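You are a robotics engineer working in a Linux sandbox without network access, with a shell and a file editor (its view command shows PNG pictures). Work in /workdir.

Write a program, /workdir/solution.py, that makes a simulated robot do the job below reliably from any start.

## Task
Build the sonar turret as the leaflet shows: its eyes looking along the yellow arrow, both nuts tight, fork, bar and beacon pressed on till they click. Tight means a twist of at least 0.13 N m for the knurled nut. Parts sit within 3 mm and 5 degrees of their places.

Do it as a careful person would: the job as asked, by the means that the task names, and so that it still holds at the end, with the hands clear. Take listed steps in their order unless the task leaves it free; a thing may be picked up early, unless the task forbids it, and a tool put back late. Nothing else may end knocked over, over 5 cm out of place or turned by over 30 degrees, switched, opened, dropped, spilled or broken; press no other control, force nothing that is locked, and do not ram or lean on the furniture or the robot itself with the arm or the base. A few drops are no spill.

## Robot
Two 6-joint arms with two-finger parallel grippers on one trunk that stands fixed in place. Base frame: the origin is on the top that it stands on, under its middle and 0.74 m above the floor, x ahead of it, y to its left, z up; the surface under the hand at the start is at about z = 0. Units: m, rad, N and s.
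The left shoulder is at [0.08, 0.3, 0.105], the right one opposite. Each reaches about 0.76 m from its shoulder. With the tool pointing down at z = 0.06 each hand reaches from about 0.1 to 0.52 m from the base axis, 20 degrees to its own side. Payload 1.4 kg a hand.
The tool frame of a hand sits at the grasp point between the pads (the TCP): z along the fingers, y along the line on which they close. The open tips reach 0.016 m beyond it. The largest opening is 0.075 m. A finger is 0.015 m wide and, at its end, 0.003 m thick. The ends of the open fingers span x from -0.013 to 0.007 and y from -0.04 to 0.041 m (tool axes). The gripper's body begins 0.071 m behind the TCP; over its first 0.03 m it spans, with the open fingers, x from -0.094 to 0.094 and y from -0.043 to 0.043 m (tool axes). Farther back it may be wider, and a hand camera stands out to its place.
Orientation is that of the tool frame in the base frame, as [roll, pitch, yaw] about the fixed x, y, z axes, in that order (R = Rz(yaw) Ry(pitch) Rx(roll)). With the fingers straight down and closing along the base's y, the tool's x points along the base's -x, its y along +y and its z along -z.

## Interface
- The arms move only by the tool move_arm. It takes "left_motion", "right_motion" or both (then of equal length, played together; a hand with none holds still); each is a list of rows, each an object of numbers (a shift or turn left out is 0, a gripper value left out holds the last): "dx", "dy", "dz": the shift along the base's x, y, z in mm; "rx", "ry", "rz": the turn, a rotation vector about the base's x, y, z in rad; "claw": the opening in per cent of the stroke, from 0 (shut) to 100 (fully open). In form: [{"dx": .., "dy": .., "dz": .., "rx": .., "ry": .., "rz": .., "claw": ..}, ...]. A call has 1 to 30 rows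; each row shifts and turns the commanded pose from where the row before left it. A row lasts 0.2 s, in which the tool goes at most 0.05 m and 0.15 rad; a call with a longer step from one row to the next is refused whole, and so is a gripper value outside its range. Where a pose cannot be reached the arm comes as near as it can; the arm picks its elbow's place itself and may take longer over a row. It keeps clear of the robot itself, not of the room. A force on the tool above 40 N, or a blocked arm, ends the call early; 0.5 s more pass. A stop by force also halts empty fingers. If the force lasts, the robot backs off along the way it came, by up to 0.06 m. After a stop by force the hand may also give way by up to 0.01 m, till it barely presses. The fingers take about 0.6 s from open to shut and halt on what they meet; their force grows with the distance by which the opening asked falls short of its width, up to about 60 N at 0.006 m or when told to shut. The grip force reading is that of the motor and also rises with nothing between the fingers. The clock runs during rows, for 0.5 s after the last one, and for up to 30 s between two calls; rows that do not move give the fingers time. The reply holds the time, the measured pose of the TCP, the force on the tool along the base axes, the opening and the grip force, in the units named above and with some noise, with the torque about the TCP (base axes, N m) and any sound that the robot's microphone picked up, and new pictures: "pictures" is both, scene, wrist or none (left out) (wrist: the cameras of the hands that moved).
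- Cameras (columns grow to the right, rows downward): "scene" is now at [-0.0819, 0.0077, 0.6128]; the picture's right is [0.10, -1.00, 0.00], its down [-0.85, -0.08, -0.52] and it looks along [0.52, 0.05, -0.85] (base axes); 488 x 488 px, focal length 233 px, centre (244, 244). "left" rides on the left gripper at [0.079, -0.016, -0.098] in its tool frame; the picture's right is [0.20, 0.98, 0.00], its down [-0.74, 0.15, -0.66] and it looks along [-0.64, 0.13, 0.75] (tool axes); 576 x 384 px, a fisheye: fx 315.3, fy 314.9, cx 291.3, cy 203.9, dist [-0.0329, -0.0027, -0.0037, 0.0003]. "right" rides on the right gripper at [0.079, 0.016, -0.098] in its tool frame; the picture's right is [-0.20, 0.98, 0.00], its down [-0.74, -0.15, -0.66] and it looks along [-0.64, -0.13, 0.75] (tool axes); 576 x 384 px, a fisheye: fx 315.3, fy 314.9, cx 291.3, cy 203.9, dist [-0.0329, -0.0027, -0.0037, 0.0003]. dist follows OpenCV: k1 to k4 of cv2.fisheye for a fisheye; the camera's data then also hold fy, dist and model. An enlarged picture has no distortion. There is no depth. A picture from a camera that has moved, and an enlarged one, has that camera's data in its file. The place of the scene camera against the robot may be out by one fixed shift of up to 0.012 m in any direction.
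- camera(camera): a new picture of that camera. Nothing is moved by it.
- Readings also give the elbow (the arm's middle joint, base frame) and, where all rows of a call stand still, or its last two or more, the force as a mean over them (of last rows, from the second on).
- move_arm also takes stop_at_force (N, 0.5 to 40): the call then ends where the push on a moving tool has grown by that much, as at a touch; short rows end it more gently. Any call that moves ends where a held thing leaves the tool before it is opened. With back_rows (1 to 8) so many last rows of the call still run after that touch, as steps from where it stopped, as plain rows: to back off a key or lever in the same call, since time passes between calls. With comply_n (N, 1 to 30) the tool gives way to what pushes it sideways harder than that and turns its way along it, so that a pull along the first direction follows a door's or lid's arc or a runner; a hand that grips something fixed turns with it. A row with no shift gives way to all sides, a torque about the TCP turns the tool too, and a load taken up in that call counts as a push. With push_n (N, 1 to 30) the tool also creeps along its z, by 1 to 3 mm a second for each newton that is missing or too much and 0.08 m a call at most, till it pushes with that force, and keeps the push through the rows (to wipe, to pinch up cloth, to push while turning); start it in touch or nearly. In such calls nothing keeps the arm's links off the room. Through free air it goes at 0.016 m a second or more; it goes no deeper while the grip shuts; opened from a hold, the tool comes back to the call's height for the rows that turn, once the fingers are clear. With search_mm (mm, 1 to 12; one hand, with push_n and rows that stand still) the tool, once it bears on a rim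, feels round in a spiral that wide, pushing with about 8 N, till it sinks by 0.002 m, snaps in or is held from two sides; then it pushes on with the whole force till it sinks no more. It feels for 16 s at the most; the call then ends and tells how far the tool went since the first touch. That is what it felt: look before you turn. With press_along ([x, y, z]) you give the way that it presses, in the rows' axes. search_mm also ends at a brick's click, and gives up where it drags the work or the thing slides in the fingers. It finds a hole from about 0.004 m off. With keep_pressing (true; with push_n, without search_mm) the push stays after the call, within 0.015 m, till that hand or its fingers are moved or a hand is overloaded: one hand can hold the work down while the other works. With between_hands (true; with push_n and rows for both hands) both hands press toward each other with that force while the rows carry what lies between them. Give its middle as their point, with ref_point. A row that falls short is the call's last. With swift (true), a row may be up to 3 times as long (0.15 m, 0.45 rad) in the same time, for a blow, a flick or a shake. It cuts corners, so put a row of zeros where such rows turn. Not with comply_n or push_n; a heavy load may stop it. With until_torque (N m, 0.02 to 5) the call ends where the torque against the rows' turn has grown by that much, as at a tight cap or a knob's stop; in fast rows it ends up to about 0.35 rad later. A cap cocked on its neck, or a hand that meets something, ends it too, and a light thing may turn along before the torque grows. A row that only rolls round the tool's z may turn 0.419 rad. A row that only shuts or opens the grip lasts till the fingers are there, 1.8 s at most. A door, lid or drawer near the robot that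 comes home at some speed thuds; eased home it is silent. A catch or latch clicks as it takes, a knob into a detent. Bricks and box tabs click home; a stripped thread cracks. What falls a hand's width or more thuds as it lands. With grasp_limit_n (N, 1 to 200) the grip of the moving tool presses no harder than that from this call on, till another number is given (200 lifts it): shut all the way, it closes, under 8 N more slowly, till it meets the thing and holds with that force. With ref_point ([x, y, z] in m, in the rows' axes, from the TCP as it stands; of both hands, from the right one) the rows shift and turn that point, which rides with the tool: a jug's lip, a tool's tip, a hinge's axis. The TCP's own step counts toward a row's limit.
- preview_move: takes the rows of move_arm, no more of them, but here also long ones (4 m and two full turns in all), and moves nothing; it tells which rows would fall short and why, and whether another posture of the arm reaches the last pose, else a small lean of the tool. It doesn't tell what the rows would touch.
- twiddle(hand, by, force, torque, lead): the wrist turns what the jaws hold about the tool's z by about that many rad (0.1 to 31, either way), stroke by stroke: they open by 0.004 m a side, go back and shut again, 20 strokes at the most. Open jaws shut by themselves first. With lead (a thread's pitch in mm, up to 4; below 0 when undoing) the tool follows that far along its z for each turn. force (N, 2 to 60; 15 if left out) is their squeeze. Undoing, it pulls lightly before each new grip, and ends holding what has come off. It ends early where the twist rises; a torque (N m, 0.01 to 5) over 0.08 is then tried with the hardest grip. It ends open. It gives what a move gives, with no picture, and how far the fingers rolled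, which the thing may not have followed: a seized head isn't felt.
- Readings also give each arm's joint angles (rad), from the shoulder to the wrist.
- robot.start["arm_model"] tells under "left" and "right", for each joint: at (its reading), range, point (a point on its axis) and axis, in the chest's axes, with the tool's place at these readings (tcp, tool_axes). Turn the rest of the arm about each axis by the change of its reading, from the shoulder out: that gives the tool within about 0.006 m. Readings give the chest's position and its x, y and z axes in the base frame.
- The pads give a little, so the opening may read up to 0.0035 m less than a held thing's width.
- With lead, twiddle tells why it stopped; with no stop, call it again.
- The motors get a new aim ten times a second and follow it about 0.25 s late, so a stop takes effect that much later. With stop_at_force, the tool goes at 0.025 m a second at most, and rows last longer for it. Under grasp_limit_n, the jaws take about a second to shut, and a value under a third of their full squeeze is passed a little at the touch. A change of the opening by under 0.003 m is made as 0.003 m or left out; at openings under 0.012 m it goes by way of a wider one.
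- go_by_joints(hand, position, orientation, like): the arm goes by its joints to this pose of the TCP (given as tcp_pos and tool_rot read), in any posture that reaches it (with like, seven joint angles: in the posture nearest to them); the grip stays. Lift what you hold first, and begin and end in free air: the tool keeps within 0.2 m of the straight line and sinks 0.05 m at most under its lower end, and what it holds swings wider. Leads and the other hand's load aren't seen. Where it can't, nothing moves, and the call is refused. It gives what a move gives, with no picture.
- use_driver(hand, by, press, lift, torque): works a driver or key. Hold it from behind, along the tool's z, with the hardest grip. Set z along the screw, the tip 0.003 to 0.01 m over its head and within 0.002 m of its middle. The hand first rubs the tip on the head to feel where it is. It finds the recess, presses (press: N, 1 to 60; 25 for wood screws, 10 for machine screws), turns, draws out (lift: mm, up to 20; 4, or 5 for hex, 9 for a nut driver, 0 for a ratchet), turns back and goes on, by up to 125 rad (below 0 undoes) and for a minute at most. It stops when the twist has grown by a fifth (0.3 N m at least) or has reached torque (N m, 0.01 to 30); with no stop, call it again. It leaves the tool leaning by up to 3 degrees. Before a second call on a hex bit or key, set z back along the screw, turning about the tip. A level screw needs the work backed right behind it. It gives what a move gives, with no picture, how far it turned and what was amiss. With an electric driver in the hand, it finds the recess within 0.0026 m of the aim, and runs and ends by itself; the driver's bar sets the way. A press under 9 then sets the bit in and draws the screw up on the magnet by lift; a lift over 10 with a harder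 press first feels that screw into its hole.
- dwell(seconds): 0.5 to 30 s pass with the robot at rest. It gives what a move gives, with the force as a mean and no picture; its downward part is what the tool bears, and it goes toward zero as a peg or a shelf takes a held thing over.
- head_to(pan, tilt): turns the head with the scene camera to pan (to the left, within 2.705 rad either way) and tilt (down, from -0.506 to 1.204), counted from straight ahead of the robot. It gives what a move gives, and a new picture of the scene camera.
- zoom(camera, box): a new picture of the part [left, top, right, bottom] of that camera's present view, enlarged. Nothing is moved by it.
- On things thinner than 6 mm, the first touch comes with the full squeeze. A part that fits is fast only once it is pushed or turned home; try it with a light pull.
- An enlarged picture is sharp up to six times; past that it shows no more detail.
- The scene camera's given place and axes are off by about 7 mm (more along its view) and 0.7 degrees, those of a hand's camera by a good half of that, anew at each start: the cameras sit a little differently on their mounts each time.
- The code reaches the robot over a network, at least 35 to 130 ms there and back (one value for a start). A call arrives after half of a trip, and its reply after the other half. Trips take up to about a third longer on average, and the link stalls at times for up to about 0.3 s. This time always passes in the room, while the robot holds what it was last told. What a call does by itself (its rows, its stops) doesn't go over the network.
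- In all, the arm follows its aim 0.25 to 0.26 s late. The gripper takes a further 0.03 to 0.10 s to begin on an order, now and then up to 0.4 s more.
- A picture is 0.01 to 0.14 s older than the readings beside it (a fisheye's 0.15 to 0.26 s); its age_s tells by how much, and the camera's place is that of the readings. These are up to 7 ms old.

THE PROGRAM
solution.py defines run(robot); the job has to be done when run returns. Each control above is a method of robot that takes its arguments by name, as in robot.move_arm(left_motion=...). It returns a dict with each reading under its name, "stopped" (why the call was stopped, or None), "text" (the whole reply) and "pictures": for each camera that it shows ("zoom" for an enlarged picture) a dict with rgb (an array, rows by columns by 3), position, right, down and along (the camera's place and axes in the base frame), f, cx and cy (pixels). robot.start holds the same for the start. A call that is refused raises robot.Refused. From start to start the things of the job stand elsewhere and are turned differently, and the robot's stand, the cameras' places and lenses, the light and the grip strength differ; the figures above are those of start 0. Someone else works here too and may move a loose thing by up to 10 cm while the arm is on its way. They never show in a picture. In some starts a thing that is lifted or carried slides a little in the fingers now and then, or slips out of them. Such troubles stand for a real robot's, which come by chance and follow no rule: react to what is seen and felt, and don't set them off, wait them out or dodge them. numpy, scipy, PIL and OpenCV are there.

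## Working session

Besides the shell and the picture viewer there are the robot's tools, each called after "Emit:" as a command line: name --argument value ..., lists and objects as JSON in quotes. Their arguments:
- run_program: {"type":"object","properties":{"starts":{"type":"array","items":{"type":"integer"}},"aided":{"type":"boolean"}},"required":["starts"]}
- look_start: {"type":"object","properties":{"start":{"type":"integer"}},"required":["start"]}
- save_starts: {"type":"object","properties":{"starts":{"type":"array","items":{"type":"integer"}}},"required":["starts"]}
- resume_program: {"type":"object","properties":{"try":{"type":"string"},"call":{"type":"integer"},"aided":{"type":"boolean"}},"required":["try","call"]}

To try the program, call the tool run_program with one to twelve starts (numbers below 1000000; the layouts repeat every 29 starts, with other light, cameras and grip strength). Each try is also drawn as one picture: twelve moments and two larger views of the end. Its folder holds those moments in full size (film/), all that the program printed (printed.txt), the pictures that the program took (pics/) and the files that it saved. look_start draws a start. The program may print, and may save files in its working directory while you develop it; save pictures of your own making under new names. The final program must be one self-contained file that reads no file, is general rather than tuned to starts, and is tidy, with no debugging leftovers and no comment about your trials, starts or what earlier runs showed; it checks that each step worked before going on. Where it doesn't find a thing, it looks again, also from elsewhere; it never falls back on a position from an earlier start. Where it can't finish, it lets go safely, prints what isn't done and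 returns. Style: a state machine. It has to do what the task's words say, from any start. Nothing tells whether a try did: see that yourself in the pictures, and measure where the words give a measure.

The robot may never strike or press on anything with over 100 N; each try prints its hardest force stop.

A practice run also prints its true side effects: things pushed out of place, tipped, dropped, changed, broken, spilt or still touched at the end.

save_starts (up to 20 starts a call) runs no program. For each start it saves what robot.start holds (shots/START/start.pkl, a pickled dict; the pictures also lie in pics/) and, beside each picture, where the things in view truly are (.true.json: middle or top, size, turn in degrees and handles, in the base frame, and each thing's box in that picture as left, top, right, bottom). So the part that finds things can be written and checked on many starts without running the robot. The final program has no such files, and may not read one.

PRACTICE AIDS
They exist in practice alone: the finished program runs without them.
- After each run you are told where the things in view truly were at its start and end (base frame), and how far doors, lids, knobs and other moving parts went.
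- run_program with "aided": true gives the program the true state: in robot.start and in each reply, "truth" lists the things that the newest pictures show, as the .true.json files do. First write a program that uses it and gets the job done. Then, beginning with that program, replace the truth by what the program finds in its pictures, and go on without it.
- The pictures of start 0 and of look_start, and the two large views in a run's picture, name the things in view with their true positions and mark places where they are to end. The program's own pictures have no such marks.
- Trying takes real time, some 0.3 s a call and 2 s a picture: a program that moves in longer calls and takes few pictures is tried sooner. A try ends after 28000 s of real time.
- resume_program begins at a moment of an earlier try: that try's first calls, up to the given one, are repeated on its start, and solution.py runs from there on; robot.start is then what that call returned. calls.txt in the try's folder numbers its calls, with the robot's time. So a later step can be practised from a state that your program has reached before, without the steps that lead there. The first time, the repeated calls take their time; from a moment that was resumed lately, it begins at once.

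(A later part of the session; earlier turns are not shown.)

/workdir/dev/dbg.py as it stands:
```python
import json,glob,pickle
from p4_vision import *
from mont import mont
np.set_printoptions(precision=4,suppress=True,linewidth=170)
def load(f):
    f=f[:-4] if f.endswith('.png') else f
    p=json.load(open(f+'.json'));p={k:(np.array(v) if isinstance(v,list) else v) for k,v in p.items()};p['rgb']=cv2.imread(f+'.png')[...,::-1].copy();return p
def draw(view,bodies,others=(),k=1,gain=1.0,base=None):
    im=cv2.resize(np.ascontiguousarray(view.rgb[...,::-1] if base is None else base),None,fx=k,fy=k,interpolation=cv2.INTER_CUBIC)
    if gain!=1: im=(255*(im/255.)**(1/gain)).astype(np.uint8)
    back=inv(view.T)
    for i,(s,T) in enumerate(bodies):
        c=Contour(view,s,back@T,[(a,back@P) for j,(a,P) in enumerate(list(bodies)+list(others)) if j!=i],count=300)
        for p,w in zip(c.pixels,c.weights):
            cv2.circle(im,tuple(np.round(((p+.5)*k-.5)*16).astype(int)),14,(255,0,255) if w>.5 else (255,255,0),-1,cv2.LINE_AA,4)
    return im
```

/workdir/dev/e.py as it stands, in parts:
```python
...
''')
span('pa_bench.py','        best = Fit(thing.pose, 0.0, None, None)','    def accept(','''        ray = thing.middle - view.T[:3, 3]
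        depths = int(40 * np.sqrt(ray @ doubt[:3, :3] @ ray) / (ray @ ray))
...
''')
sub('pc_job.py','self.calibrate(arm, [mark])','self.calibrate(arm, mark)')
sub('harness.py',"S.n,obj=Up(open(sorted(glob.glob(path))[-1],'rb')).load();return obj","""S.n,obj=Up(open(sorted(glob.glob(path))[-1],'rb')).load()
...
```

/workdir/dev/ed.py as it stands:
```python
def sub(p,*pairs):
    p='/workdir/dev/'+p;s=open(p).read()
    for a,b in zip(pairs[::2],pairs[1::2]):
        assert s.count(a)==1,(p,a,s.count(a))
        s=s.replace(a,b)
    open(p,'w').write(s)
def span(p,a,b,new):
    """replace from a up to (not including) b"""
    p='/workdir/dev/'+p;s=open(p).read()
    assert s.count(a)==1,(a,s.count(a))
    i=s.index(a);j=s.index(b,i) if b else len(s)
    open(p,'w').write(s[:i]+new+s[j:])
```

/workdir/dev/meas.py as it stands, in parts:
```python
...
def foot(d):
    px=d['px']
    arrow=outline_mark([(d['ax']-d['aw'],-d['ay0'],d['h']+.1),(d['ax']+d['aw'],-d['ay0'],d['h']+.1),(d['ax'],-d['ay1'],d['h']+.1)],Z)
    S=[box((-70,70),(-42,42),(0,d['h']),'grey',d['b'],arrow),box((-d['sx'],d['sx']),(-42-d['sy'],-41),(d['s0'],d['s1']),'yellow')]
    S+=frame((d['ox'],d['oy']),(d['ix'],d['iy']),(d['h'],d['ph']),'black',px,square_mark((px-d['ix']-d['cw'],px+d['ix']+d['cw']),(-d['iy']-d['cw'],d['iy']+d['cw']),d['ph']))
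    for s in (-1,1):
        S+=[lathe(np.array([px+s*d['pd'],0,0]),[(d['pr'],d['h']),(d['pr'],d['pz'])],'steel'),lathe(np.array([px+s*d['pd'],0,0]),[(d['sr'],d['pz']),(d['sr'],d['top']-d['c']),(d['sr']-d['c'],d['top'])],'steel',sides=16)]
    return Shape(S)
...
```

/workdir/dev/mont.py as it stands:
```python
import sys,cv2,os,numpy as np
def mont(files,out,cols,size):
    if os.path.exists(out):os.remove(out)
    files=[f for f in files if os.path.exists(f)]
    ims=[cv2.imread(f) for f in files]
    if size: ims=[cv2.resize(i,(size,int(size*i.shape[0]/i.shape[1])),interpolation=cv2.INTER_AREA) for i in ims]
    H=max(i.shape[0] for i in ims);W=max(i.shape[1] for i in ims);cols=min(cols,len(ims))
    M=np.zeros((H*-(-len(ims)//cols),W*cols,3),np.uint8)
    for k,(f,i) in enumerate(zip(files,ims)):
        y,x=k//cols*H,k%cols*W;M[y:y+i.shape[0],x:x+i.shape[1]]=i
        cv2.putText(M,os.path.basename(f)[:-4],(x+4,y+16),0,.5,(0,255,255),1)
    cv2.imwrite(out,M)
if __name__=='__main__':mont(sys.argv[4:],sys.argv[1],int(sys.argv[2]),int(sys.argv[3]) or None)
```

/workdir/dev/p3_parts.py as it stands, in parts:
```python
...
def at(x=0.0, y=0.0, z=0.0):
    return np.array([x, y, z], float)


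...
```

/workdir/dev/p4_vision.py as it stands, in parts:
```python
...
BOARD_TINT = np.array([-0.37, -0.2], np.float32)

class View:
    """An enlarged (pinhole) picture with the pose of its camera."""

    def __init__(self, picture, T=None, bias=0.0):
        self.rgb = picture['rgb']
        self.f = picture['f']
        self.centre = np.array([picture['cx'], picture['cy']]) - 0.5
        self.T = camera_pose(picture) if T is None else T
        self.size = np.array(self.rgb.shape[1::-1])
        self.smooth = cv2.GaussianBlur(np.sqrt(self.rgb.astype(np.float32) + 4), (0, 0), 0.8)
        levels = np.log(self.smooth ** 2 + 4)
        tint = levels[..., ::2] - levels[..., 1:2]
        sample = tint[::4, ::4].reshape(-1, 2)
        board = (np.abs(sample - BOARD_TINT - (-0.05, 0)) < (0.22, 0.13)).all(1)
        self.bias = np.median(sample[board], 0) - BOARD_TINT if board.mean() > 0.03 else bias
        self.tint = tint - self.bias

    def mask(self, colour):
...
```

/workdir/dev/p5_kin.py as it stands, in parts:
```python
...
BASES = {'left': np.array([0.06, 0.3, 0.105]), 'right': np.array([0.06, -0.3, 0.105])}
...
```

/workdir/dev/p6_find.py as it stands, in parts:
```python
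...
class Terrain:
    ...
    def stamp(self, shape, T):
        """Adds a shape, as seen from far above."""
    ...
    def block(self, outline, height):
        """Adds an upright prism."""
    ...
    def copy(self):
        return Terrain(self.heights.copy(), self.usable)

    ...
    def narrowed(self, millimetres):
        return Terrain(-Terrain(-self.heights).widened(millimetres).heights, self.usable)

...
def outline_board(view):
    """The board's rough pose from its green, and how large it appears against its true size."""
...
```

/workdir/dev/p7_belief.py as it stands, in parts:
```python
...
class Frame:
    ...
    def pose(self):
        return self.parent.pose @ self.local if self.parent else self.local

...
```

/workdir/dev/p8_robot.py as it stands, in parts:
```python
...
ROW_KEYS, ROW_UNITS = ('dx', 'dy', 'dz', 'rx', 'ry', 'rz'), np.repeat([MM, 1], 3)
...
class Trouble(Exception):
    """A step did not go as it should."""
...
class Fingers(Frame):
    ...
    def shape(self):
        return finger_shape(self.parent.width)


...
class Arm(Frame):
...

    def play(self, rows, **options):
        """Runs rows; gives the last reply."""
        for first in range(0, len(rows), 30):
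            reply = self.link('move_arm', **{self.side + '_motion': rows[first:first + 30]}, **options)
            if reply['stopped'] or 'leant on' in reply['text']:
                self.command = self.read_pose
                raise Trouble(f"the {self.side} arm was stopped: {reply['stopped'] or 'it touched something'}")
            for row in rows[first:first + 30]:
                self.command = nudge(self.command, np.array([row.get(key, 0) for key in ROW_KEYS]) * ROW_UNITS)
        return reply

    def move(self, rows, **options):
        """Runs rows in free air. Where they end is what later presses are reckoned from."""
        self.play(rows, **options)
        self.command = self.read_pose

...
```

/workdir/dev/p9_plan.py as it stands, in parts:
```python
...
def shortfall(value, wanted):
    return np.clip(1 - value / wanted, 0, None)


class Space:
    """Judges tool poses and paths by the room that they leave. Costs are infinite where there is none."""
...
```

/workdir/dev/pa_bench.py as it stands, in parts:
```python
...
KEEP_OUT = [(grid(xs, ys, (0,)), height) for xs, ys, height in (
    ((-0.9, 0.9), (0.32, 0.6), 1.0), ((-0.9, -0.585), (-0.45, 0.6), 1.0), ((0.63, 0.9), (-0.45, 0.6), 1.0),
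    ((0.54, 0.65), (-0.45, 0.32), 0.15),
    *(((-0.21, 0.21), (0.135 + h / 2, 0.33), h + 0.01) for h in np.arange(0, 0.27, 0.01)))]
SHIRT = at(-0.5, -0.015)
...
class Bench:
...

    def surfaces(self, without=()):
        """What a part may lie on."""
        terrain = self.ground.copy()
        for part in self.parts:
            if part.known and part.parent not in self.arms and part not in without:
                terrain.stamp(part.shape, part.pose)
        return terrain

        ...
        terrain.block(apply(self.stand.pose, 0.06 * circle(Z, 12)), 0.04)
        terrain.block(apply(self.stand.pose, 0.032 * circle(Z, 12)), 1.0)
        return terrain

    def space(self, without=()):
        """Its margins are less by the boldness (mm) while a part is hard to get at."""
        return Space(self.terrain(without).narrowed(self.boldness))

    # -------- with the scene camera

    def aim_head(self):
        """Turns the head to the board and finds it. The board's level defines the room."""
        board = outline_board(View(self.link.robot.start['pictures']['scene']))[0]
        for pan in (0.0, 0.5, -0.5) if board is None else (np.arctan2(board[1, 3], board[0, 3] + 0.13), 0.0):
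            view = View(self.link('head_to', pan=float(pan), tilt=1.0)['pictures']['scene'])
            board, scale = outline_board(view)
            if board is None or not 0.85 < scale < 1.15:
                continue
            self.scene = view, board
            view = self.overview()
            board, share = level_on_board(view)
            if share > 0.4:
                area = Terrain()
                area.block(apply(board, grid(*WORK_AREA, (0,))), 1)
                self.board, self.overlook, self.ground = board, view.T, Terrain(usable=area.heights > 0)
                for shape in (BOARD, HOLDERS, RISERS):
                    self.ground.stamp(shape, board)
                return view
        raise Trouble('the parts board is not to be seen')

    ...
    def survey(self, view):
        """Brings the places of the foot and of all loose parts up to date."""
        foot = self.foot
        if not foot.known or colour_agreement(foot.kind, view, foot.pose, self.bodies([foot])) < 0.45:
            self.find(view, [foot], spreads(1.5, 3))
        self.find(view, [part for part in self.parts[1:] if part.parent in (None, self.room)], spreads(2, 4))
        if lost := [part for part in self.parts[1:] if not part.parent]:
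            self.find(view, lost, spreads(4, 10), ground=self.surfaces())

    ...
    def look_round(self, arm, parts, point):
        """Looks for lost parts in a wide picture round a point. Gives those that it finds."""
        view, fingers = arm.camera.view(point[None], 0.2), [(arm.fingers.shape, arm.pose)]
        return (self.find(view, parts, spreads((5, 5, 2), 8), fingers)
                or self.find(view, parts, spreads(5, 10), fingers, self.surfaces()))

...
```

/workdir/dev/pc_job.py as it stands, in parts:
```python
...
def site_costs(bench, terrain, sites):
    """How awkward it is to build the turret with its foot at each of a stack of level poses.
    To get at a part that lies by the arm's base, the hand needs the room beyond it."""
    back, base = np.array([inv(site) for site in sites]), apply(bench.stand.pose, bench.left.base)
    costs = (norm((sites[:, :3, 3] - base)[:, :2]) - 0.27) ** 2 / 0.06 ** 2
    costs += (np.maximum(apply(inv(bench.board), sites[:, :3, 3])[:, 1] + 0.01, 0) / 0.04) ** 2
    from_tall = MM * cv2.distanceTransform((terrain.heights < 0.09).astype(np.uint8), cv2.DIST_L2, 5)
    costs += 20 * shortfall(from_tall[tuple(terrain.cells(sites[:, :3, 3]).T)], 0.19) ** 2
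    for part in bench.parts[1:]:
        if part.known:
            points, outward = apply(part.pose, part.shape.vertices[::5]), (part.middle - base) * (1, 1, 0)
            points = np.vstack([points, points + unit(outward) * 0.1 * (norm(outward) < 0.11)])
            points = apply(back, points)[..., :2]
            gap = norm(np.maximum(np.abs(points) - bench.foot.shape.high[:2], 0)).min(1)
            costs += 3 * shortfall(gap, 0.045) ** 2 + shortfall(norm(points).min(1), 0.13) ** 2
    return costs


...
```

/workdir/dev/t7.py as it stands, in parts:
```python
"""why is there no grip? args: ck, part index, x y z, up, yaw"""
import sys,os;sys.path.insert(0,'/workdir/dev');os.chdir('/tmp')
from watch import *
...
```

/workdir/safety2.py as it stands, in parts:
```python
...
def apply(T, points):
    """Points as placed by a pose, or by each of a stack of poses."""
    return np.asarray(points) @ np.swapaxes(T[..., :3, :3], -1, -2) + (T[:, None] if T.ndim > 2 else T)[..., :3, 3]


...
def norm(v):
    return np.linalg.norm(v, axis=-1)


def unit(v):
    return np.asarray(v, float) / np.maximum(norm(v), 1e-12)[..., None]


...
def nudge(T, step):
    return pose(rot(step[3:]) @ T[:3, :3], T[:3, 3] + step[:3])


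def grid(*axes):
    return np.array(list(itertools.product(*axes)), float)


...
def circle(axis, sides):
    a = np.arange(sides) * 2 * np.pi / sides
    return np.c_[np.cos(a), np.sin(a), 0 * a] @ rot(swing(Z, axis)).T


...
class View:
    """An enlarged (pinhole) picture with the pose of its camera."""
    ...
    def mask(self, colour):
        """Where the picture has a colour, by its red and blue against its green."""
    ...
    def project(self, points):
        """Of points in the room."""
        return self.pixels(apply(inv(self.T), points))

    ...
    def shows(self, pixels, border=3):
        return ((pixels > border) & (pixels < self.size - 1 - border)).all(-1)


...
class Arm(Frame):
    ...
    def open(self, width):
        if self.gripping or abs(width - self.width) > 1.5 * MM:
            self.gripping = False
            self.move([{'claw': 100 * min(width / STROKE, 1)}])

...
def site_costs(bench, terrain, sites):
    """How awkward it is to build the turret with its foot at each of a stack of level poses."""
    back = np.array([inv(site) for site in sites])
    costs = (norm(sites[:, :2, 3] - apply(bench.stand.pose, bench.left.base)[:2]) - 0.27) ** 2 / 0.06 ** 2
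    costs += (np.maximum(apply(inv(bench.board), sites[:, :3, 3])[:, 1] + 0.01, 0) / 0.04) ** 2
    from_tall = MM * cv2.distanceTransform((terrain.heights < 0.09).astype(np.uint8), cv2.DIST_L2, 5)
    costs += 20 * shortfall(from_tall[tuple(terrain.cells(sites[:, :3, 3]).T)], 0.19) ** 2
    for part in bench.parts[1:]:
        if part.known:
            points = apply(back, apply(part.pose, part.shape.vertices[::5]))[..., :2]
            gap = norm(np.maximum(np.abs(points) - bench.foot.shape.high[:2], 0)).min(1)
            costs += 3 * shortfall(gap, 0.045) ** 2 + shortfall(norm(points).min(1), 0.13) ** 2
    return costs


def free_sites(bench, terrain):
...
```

```bash
cd /workdir/dev; cat > tb.py <<'EOF'
from dbg import *
from p6_find import *
import sys
ims=[]
for f in sys.argv[1:]:
    v=View(load(f));T,s=outline_board(v)
    print(f,'bias',v.bias,'scale',s,None if T is None else T[:3,3])
    im=v.rgb[...,::-1].copy();im[v.mask('green')]=(255,0,255);ims.append(im)
    for name,p in eval(os.environ.get('P','{}')).items():print(name,(v.tint+v.bias)[p[1]-2:p[1]+3,p[0]-2:p[0]+3].mean((0,1)))
mont(ims,'../pics/m.png',3)
EOF
sed -i 's/^import sys$/import sys,os/' tb.py; P="dict(board=(205,215),shirt=(150,170),wall=(60,100),desk=(330,400),leaf=(290,180))" python tb.py ../runs/061_start72/pics/00[045]_scene.png
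```

```text
../runs/061_start72/pics/000_scene.png bias 0.0 scale 0.02367513846944679 [-0.0594 -0.3647  0.    ]
board [ 0.187  -0.2082]
shirt [-0.0385  0.1287]
wall [-0.033   0.1242]
desk [ 0.1836 -0.2222]
leaf [-0.0132  0.0553]
../runs/061_start72/pics/004_scene.png bias 0.0 scale 0.0 None
board [-0.0253  0.1408]
shirt [0.0098 0.0522]
wall [0.0518 0.0246]
desk [ 0.1281 -0.1053]
leaf [0.0427 0.0403]
../runs/061_start72/pics/005_scene.png bias 0.0 scale 0.0 None
board [-0.0938  0.0569]
shirt [-0.7917  0.1426]
wall [-0.0233  0.1161]
desk [ 0.1799 -0.2111]
leaf [-0.0132  0.0623]Traceback (most recent call last):
  File "/workdir/dev/tb.py", line 10, in <module>
    mont(ims,'../pics/m.png',3)
    ~~~~^^^^^^^^^^^^^^^^^^^^^^^
TypeError: mont() missing 1 required positional argument: 'size'
```

View /workdir/pics/m.png

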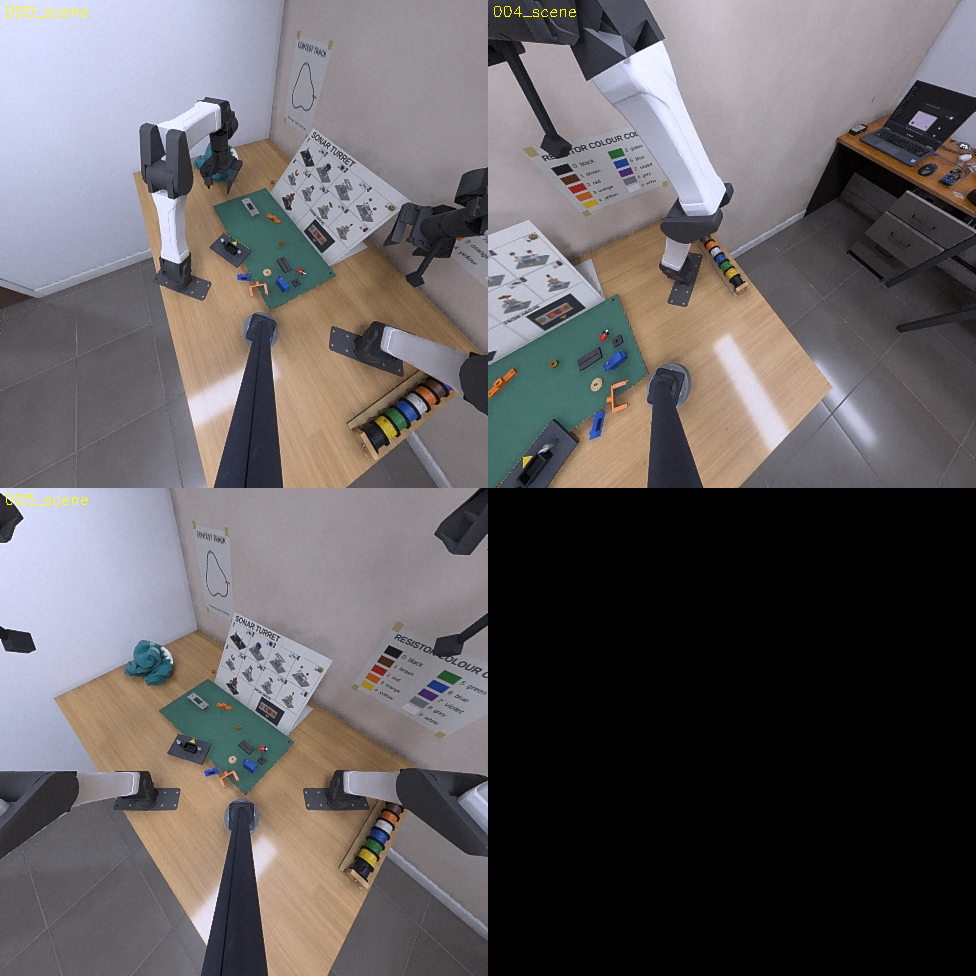

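Emit:
save_starts --starts '[72,100,101,102,103,104,105,106,107,108,109,110,111,112,113,114,115,116,117,118]'

```text
shots/72: start.pkl, pics/000_scene.true.json, pics/000_right.true.json, pics/000_left.true.json
shots/100: start.pkl, pics/000_scene.true.json, pics/000_right.true.json, pics/000_left.true.json
shots/101: start.pkl, pics/000_scene.true.json, pics/000_right.true.json, pics/000_left.true.json
shots/102: start.pkl, pics/000_scene.true.json, pics/000_right.true.json, pics/000_left.true.json
shots/103: start.pkl, pics/000_scene.true.json, pics/000_right.true.json, pics/000_left.true.json
shots/104: start.pkl, pics/000_scene.true.json, pics/000_right.true.json, pics/000_left.true.json
shots/105: start.pkl, pics/000_scene.true.json, pics/000_right.true.json, pics/000_left.true.json
shots/106: start.pkl, pics/000_scene.true.json, pics/000_right.true.json, pics/000_left.true.json
shots/107: start.pkl, pics/000_scene.true.json, pics/000_right.true.json, pics/000_left.true.json
shots/108: start.pkl, pics/000_scene.true.json, pics/000_right.true.json, pics/000_left.true.json
shots/109: start.pkl, pics/000_scene.true.json, pics/000_right.true.json, pics/000_left.true.json
shots/110: start.pkl, pics/000_scene.true.json, pics/000_right.true.json, pics/000_left.true.json
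shots/111: start.pkl, pics/000_scene.true.json, pics/000_right.true.json, pics/000_left.true.json
shots/112: start.pkl, pics/000_scene.true.json, pics/000_right.true.json, pics/000_left.true.json
shots/113: start.pkl, pics/000_scene.true.json, pics/000_right.true.json, pics/000_left.true.json
shots/114: start.pkl, pics/000_scene.true.json, pics/000_right.true.json, pics/000_left.true.json
shots/115: start.pkl, pics/000_scene.true.json, pics/000_right.true.json, pics/000_left.true.json
shots/116: start.pkl, pics/000_scene.true.json, pics/000_right.true.json, pics/000_left.true.json
shots/117: start.pkl, pics/000_scene.true.json, pics/000_right.true.json, pics/000_left.true.json
shots/118: start.pkl, pics/000_scene.true.json, pics/000_right.true.json, pics/000_left.true.json
```

Emit:
save_starts --starts '[119,120,121,122,123,124,125,126,127,128,129,130,131,132,133,134,135,136,137,138]'

```text
shots/119: start.pkl, pics/000_scene.true.json, pics/000_right.true.json, pics/000_left.true.json
shots/120: start.pkl, pics/000_scene.true.json, pics/000_right.true.json, pics/000_left.true.json
shots/121: start.pkl, pics/000_scene.true.json, pics/000_right.true.json, pics/000_left.true.json
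shots/122: start.pkl, pics/000_scene.true.json, pics/000_right.true.json, pics/000_left.true.json
shots/123: start.pkl, pics/000_scene.true.json, pics/000_right.true.json, pics/000_left.true.json
shots/124: start.pkl, pics/000_scene.true.json, pics/000_right.true.json, pics/000_left.true.json
shots/125: start.pkl, pics/000_scene.true.json, pics/000_right.true.json, pics/000_left.true.json
shots/126: start.pkl, pics/000_scene.true.json, pics/000_right.true.json, pics/000_left.true.json
shots/127: start.pkl, pics/000_scene.true.json, pics/000_right.true.json, pics/000_left.true.json
shots/128: start.pkl, pics/000_scene.true.json, pics/000_right.true.json, pics/000_left.true.json
shots/129: start.pkl, pics/000_scene.true.json, pics/000_right.true.json, pics/000_left.true.json
shots/130: start.pkl, pics/000_scene.true.json, pics/000_right.true.json, pics/000_left.true.json
shots/131: start.pkl, pics/000_scene.true.json, pics/000_right.true.json, pics/000_left.true.json
shots/132: start.pkl, pics/000_scene.true.json, pics/000_right.true.json, pics/000_left.true.json
shots/133: start.pkl, pics/000_scene.true.json, pics/000_right.true.json, pics/000_left.true.json
shots/134: start.pkl, pics/000_scene.true.json, pics/000_right.true.json, pics/000_left.true.json
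shots/135: start.pkl, pics/000_scene.true.json, pics/000_right.true.json, pics/000_left.true.json
shots/136: start.pkl, pics/000_scene.true.json, pics/000_right.true.json, pics/000_left.true.json
shots/137: start.pkl, pics/000_scene.true.json, pics/000_right.true.json, pics/000_left.true.json
shots/138: start.pkl, pics/000_scene.true.json, pics/000_right.true.json, pics/000_left.true.json
```

Emit:
save_starts --starts '[139,140,141,142,143,144,145,146,147,148,149,150,151,152,153,154,155,156,157,158]'

```text
shots/139: start.pkl, pics/000_scene.true.json, pics/000_right.true.json, pics/000_left.true.json
shots/140: start.pkl, pics/000_scene.true.json, pics/000_right.true.json, pics/000_left.true.json
shots/141: start.pkl, pics/000_scene.true.json, pics/000_right.true.json, pics/000_left.true.json
shots/142: start.pkl, pics/000_scene.true.json, pics/000_right.true.json, pics/000_left.true.json
shots/143: start.pkl, pics/000_scene.true.json, pics/000_right.true.json, pics/000_left.true.json
shots/144: start.pkl, pics/000_scene.true.json, pics/000_right.true.json, pics/000_left.true.json
shots/145: start.pkl, pics/000_scene.true.json, pics/000_right.true.json, pics/000_left.true.json
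shots/146: start.pkl, pics/000_scene.true.json, pics/000_right.true.json, pics/000_left.true.json
shots/147: start.pkl, pics/000_scene.true.json, pics/000_right.true.json, pics/000_left.true.json
shots/148: start.pkl, pics/000_scene.true.json, pics/000_right.true.json, pics/000_left.true.json
shots/149: start.pkl, pics/000_scene.true.json, pics/000_right.true.json, pics/000_left.true.json
shots/150: start.pkl, pics/000_scene.true.json, pics/000_right.true.json, pics/000_left.true.json
shots/151: start.pkl, pics/000_scene.true.json, pics/000_right.true.json, pics/000_left.true.json
shots/152: start.pkl, pics/000_scene.true.json, pics/000_right.true.json, pics/000_left.true.json
shots/153: start.pkl, pics/000_scene.true.json, pics/000_right.true.json, pics/000_left.true.json
shots/154: start.pkl, pics/000_scene.true.json, pics/000_right.true.json, pics/000_left.true.json
shots/155: start.pkl, pics/000_scene.true.json, pics/000_right.true.json, pics/000_left.true.json
shots/156: start.pkl, pics/000_scene.true.json, pics/000_right.true.json, pics/000_left.true.json
shots/157: start.pkl, pics/000_scene.true.json, pics/000_right.true.json, pics/000_left.true.json
shots/158: start.pkl, pics/000_scene.true.json, pics/000_right.true.json, pics/000_left.true.json
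```

```bash
cd /workdir; ls shots/72 shots/72/pics; head -c 700 shots/72/pics/*scene.true.json; grep -n "def mont" -A8 dev/dbg.py
```

```text
shots/72:
pics
start.pkl

shots/72/pics:
000_left.json
000_left.png
000_left.true.json
000_right.json
000_right.png
000_right.true.json
000_scene.json
000_scene.png
000_scene.true.json
{"time_s": 0.0, "things": [{"name": "turret foot", "centre": [0.231, 0.192, 0.036], "size": [0.14, 0.084, 0.059], "yaw": 71.0, "tilt": 6, "foot_top_z": [-0.001, 0.072], "box": [209, 232, 252, 268]}, {"name": "blue pan servo", "centre": [0.159, -0.026, 0.034], "size": [0.054, 0.02, 0.046], "yaw": 53.0, "tilt": 0, "foot_top_z": [0.011, 0.057], "box": [275, 276, 290, 292]}, {"name": "clamp plate", "centre": [0.454, 0.186, 0.025], "size": [0.102, 0.036, 0.004], "yaw": -134.0, "tilt": 0, "foot_top_z": [0.023, 0.027], "box": [241, 198, 260, 216]}, {"name": "sonar sensor", "centre": [0.148, 0.104, 0.011], "size": [0.046, 0.016, 0.027], "yaw": 106.0, "tilt": 23, "foot_top_z": [-0.005, 0.027], "box":
```

```bash
cd /workdir/dev; cat > tb.py <<'EOF'
"""board tint and masks over all shots"""
from dbg import *
from p6_find import *
import sys,os
rows=[];ims=[]
for d in sorted(glob.glob('../shots/*'),key=lambda d:int(d.split('/')[-1])):
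    f=d+'/pics/000_scene';v=View(load(f));tr=json.load(open(f+'.true.json'))['things']
    B=[t for t in tr if 'board' in t['name']]
    if not B:print(d,'no board in view');continue
    B=B[0];TB=pose(rot(Z*B['yaw']*DEG),B['centre'][:2]+[0])
    px=np.round(v.project(apply(TB,grid(np.linspace(-.2,.2,40),np.linspace(-.1,.1,20),(.011,))))).astype(int);px=px[v.shows(px)]
    t=(v.tint+v.bias)[px[:,1],px[:,0]];g=t[t[:,0]<np.percentile(t[:,0],20)+.08]
    T,s=outline_board(v);e=np.inf if T is None else norm(T[:3,3]-TB[:3,3])*1e3
    rows.append((int(d.split('/')[-1]),*np.median(g,0),*g.std(0),np.median(v.rgb[px[:,1],px[:,0],1]),s,e,*(v.bias+np.zeros(2)),len(px)))
    if not .88<s<1.12 or e>40:
        im=v.rgb[...,::-1].copy();im[v.mask('green')]=(255,0,255);cv2.putText(im,d,(3,14),0,.5,(0,255,255));ims.append(im)
R=np.array(rows);np.set_printoptions(precision=2,suppress=True,linewidth=200)
print('n',len(R));print('pct',np.percentile(R[:,1:6],[0,5,25,50,75,95,100],axis=0))
print(R[(np.abs(R[:,6]-1)>.12)|(R[:,7]>40)]);print(R[np.argsort(R[:,2])[[0,1,2,3,-6,-5,-4,-3,-2,-1]]])
if ims:mont(ims[:12],'../pics/m.png',4,380)
EOF
python tb.py; sed -n 17,30p dbg.py; grep -n "def mont" -r . --include=*.py
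```

```text
n 89
pct [[ -0.47  -0.26   0.01   0.01  70.  ]
 [ -0.45  -0.23   0.02   0.01  84.4 ]
 [ -0.41  -0.21   0.02   0.02  93.  ]
 [ -0.39  -0.19   0.02   0.08  99.  ]
 [ -0.36  -0.15   0.03   0.1  106.  ]
 [ -0.33  -0.13   0.04   0.13 120.2 ]
 [ -0.31  -0.05   0.05   0.14 128.  ]]
[[  7.    -0.41  -0.14   0.02   0.01 105.     0.88  45.57   0.     0.   800.  ]
 [ 72.    -0.42  -0.05   0.03   0.09  98.     0.02 594.07   0.     0.   800.  ]
 [119.    -0.41  -0.15   0.02   0.01  93.     0.87  40.86   0.     0.   800.  ]
 [152.    -0.45  -0.12   0.02   0.02  99.     0.86  39.82  -0.08   0.08 800.  ]]
[[ 22.    -0.33  -0.26   0.02   0.01  99.     0.95   5.03   0.     0.   800.  ]
 [129.    -0.36  -0.25   0.03   0.09  86.     0.96   6.93   0.     0.   800.  ]
 [ 19.    -0.36  -0.24   0.02   0.01  99.     0.92  20.27   0.01  -0.04 800.  ]
 [120.    -0.34  -0.24   0.03   0.1   91.     0.99   9.07   0.03  -0.04 800.  ]
 [  9.    -0.43  -0.13   0.02   0.01 101.     0.96  11.88   0.     0.   800.  ]
 [102.    -0.42  -0.12   0.02   0.05  94.     0.99  18.77  -0.04   0.07 800.  ]
 [152.    -0.45  -0.12   0.02   0.02  99.     0.86  39.82  -0.08   0.08 800.  ]
 [144.    -0.45  -0.12   0.02   0.05  97.     0.96   9.22  -0.08   0.08 800.  ]
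 [110.    -0.46  -0.1    0.04   0.1  105.     0.94  11.72   0.     0.   800.  ]
 [ 72.    -0.42  -0.05   0.03   0.09  98.     0.02 594.07   0.     0.   800.  ]]
./mont.py:2:def mont(files,out,cols,size):Traceback (most recent call last):
  File "/workdir/dev/tb.py", line 20, in <module>
    if ims:mont(ims[:12],'../pics/m.png',4,380)
           ~~~~^^^^^^^^^^^^^^^^^^^^^^^^^^^^^^^^
  File "/workdir/dev/mont.py", line 4, in mont
    files=[f for f in files if os.path.exists(f)]
                               ~~~~~~~~~~~~~~^^^
  File "<frozen genericpath>", line 19, in exists
TypeError: only integer scalar arrays can be converted to a scalar index
```

```bash
cd /workdir/dev; cat > tc.py <<'EOF'
"""casts per camera: wood tint and board tint"""
from dbg import *
from p6_find import *
rows=[]
for d in sorted(glob.glob('../shots/*'),key=lambda d:int(d.split('/')[-1])):
    row=[int(d.split('/')[-1])]
    for c in ('scene','left','right'):
        v=View(load(d+f'/pics/000_{c}'));t=(v.tint+v.bias)[::3,::3].reshape(-1,2)
        m=(np.abs(t-(-.42,-.18))<(.2,.24)).all(1);g=np.median(t[m],0) if m.any() else np.zeros(2)
        sh=(norm(t-g)<.08).mean()
        row+=list(g-BOARD_TINT) if sh>.01 else [np.nan]*2
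    rows.append(row)
R=np.array(rows);np.set_printoptions(precision=2,suppress=True,linewidth=200)
print(np.isnan(R).sum(0));print(np.nanpercentile(R[:,1:],[0,5,25,50,75,95,100],axis=0))
D=np.c_[R[:,3:5]-R[:,1:3],R[:,5:7]-R[:,1:3]];print(np.nanpercentile(D,[0,5,25,50,75,95,100],axis=0))
print(R[R[:,0]==72],R[R[:,0]==110],R[np.nanmax(np.abs(R[:,1:]),1)>.1])
EOF
python tc.py; grep -n "bias" p*.py | grep -v "^p4"
```

```text
[ 0  0  0  0  0 10 10]
[[-0.09 -0.06 -0.08 -0.08 -0.08 -0.05]
 [-0.07 -0.03 -0.07 -0.04 -0.06 -0.03]
 [-0.04 -0.01 -0.04 -0.02 -0.03 -0.01]
 [-0.01  0.01 -0.01  0.01 -0.01  0.02]
 [ 0.01  0.05  0.01  0.03  0.01  0.04]
 [ 0.04  0.07  0.04  0.06  0.05  0.06]
 [ 0.06  0.15  0.07  0.09  0.37  0.2 ]]
[[-0.08 -0.13 -0.08 -0.1 ]
 [-0.05 -0.05 -0.05 -0.05]
 [-0.02 -0.02 -0.02 -0.02]
 [-0.   -0.    0.01 -0.  ]
 [ 0.03  0.01  0.02  0.02]
 [ 0.06  0.03  0.07  0.04]
 [ 0.1   0.05  0.41  0.23]]
[[72.   -0.05  0.15  0.03  0.03 -0.07  0.05]] [[110.    -0.09   0.1    0.01   0.02  -0.02   0.06]] [[  7.    -0.04   0.06   0.     0.02   0.37   0.2 ]
 [ 72.    -0.05   0.15   0.03   0.03  -0.07   0.05]
 [123.     0.01  -0.03   0.01  -0.05   0.37   0.2 ]]
p8_robot.py:73:        self.arm, self.bias = arm, 0.0
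p8_robot.py:92:        view = View(picture, self.pose, self.bias)
p8_robot.py:93:        self.bias = view.bias
```

```bash
cd /workdir/dev; PYTHONPATH=. python - <<'EOF'
from ed import *
sub('p4_vision.py','''        sample = tint[::4, ::4].reshape(-1, 2)
        board = (np.abs(sample - BOARD_TINT - (-0.05, 0)) < (0.22, 0.13)).all(1)
        self.bias = np.median(sample[board], 0) - BOARD_TINT if board.mean() > 0.03 else bias
        self.tint = tint - self.bias
''','''        self.bias = colour_cast(tint[::4, ::4].reshape(-1, 2), bias)
        self.tint = tint - self.bias
''','''class View:
''','''def colour_cast(tints, otherwise):
    """By how much a picture's tints are off, told by the board if enough of it shows."""
    off = tints - BOARD_TINT
    greenish = off[norm(off - (-0.02, 0.04)) < 0.2]
    cast = np.median(greenish, 0) if len(greenish) else 0.0
    return cast if (norm(off - cast) < 0.08).mean() > 0.012 else otherwise


class View:
''')
sub('pa_bench.py','''        board = outline_board(View(self.link.robot.start['pictures']['scene']))[0]
        for pan in (0.0, 0.5, -0.5) if board is None else (np.arctan2(board[1, 3], board[0, 3] + 0.13), 0.0):
''','''        board, scale = outline_board(View(self.link.robot.start['pictures']['scene']))
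        toward = [np.arctan2(board[1, 3], board[0, 3] + 0.13)] if 0.5 < scale < 1.3 else []
        for pan in toward + [0.0, 0.5, -0.5]:
''','''            if board is None or not 0.85 < scale < 1.15:
''','''            if not 0.85 < scale < 1.15:
''')
span('pa_bench.py','    def surfaces(self','    # -------- with the scene camera','''    def with_parts(self, terrain, without=()):
        terrain = terrain.copy()
        for part in self.parts:
            if part.known and part.parent not in self.arms and part not in without:
                terrain.stamp(part.shape, part.pose)
        return terrain

    def fixtures(self):
        """What the arms have to keep off, the parts aside."""
        terrain, shirt = self.ground.copy(), apply(self.board, SHIRT)
        for outline, height in KEEP_OUT:
            terrain.block(apply(self.board, outline), height)
        wanted_there = any(part.known and norm(part.middle - shirt) < 0.22 for part in self.parts)
        for radius, height in [(0.07, 0.09)] if wanted_there else [(0.16, 0.07), (0.125, 0.135)]:
            terrain.block(shirt + radius * circle(Z, 16), height)
        for base in BASES.values():
            terrain.block(apply(self.stand.pose, base + grid((-0.04, 0.04), (-0.102, 0.102), (0,))), 0.008)
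            terrain.block(apply(self.stand.pose, base + 0.052 * circle(Z, 12)), 0.17)
        terrain.block(apply(self.stand.pose, 0.06 * circle(Z, 12)), 0.04)
        terrain.block(apply(self.stand.pose, 0.032 * circle(Z, 12)), 1.0)
        return terrain

    def space(self, without=()):
        """Its margins to the fixtures are less by the boldness (mm) while a part is hard to get at."""
        return Space(self.with_parts(self.fixtures().narrowed(self.boldness), without))

''')
sub('pa_bench.py','ground=self.surfaces())','ground=self.with_parts(self.ground))','fingers, self.surfaces()))','fingers, self.with_parts(self.ground)))')
span('p8_robot.py','    def play(self, rows','    def move(self','''    def send(self, rows, **options):
        return self.link('move_arm', **{self.side + '_motion': rows}, **options)

    def play(self, rows, **options):
        """Runs rows; gives the last reply."""
        for batch in (rows[first:first + 30] for first in range(0, len(rows), 30)):
            reply = self.send(batch, **options)
            if reply['stopped'] or 'leant on' in reply['text']:
                self.back_off(batch)
                raise Trouble(f"the {self.side} arm was stopped: {reply['stopped'] or 'it touched something'}")
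            for row in batch:
                self.command = nudge(self.command, np.array([row.get(key, 0) for key in ROW_KEYS]) * ROW_UNITS)
        return reply

    def back_off(self, rows):
        """Takes back rows that have left the arm leaning on something, and shuns that posture from now on."""
        if 'leant on' in self.send([{}] * 2)['text']:
            self.refused.append(self.q)
            self.send([{key: -row.get(key, 0) for key in ROW_KEYS} for row in rows[::-1]])
        self.command = self.read_pose

''')
sub('pc_job.py','''            points, outward = apply(part.pose, part.shape.vertices[::5]), (part.middle - base) * (1, 1, 0)
            points = np.vstack([points, points + unit(outward) * 0.1 * (norm(outward) < 0.11)])
            points = apply(back, points)[..., :2]
            gap = norm(np.maximum(np.abs(points) - bench.foot.shape.high[:2], 0)).min(1)
            costs += 3 * shortfall(gap, 0.045) ** 2 + shortfall(norm(points).min(1), 0.13) ** 2
''','''            points = apply(back, apply(part.pose, part.shape.vertices[::5]))[..., :2]
            gap = norm(np.maximum(np.abs(points) - bench.foot.shape.high[:2], 0)).min(1)
            costs += 3 * shortfall(gap, 0.045) ** 2 + shortfall(norm(points).min(1), 0.13) ** 2
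            if norm(outward := (part.middle - base)[:2]) < 0.11:
                costs += 4 * shortfall(norm(sites[:, :2, 3] - base[:2] - unit(outward) * 0.22), 0.14)
''')
EOF
grep -n "terrain(\|surfaces(" p*.py watch.py t*.py| cut -c1-150; sed -i 's/^if ims:mont(ims.*$//' tb.py; python tb.py | head -14;  P={} python - <<'EOF'
from dbg import *
from p6_find import *
for k in '045':
    v=View(load(f'../runs/061_start72/pics/00{k}_scene'));print(v.bias,outline_board(v)[1])
EOF
```

```text
n 89
pct [[ -0.47  -0.26   0.01   0.01  70.  ]
 [ -0.45  -0.23   0.02   0.01  84.4 ]
 [ -0.41  -0.21   0.02   0.02  93.  ]
 [ -0.39  -0.19   0.02   0.08  99.  ]
 [ -0.36  -0.15   0.03   0.1  106.  ]
 [ -0.33  -0.13   0.04   0.13 120.2 ]
 [ -0.31  -0.05   0.05   0.14 128.  ]]
[[  7.    -0.41  -0.14   0.02   0.01 105.     0.87  45.03  -0.04   0.06 800.  ]
 [119.    -0.41  -0.15   0.02   0.01  93.     0.87  40.73  -0.03   0.05 800.  ]
 [152.    -0.45  -0.12   0.02   0.02  99.     0.86  39.82  -0.08   0.08 800.  ]]
[[ 22.    -0.33  -0.26   0.02   0.01  99.     0.96   5.09   0.04  -0.06 800.  ]
 [129.    -0.36  -0.25   0.03   0.09  86.     0.96   7.11   0.02  -0.05 800.  ]
 [ 19.    -0.36  -0.24   0.02   0.01  99.     0.92  20.27   0.01  -0.04 800.  ]
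[-0.0485  0.1532] 0.9486344340559724
[-0.0499  0.1523] 0.7836288832998894
[-0.0472  0.1534] 0.949203000440226
```

```bash
cd /workdir/dev; PYTHONPATH=. python - <<'EOF'
from ed import *
sub('p8_robot.py','''            if reply['stopped'] or 'leant on' in reply['text']:
                self.back_off(batch)
                raise Trouble(f"the {self.side} arm was stopped: {reply['stopped'] or 'it touched something'}")
''','''            if reply['stopped']:
                self.command = self.read_pose
                raise Trouble(f"the {self.side} arm was stopped: {reply['stopped']}")
            if 'leant on' in reply['text']:
                self.back_off(batch)
                raise Trouble(f'the {self.side} arm touched something')
''')
EOF
python -c "import watch" ; cd ..
```

```text
(no output)
```

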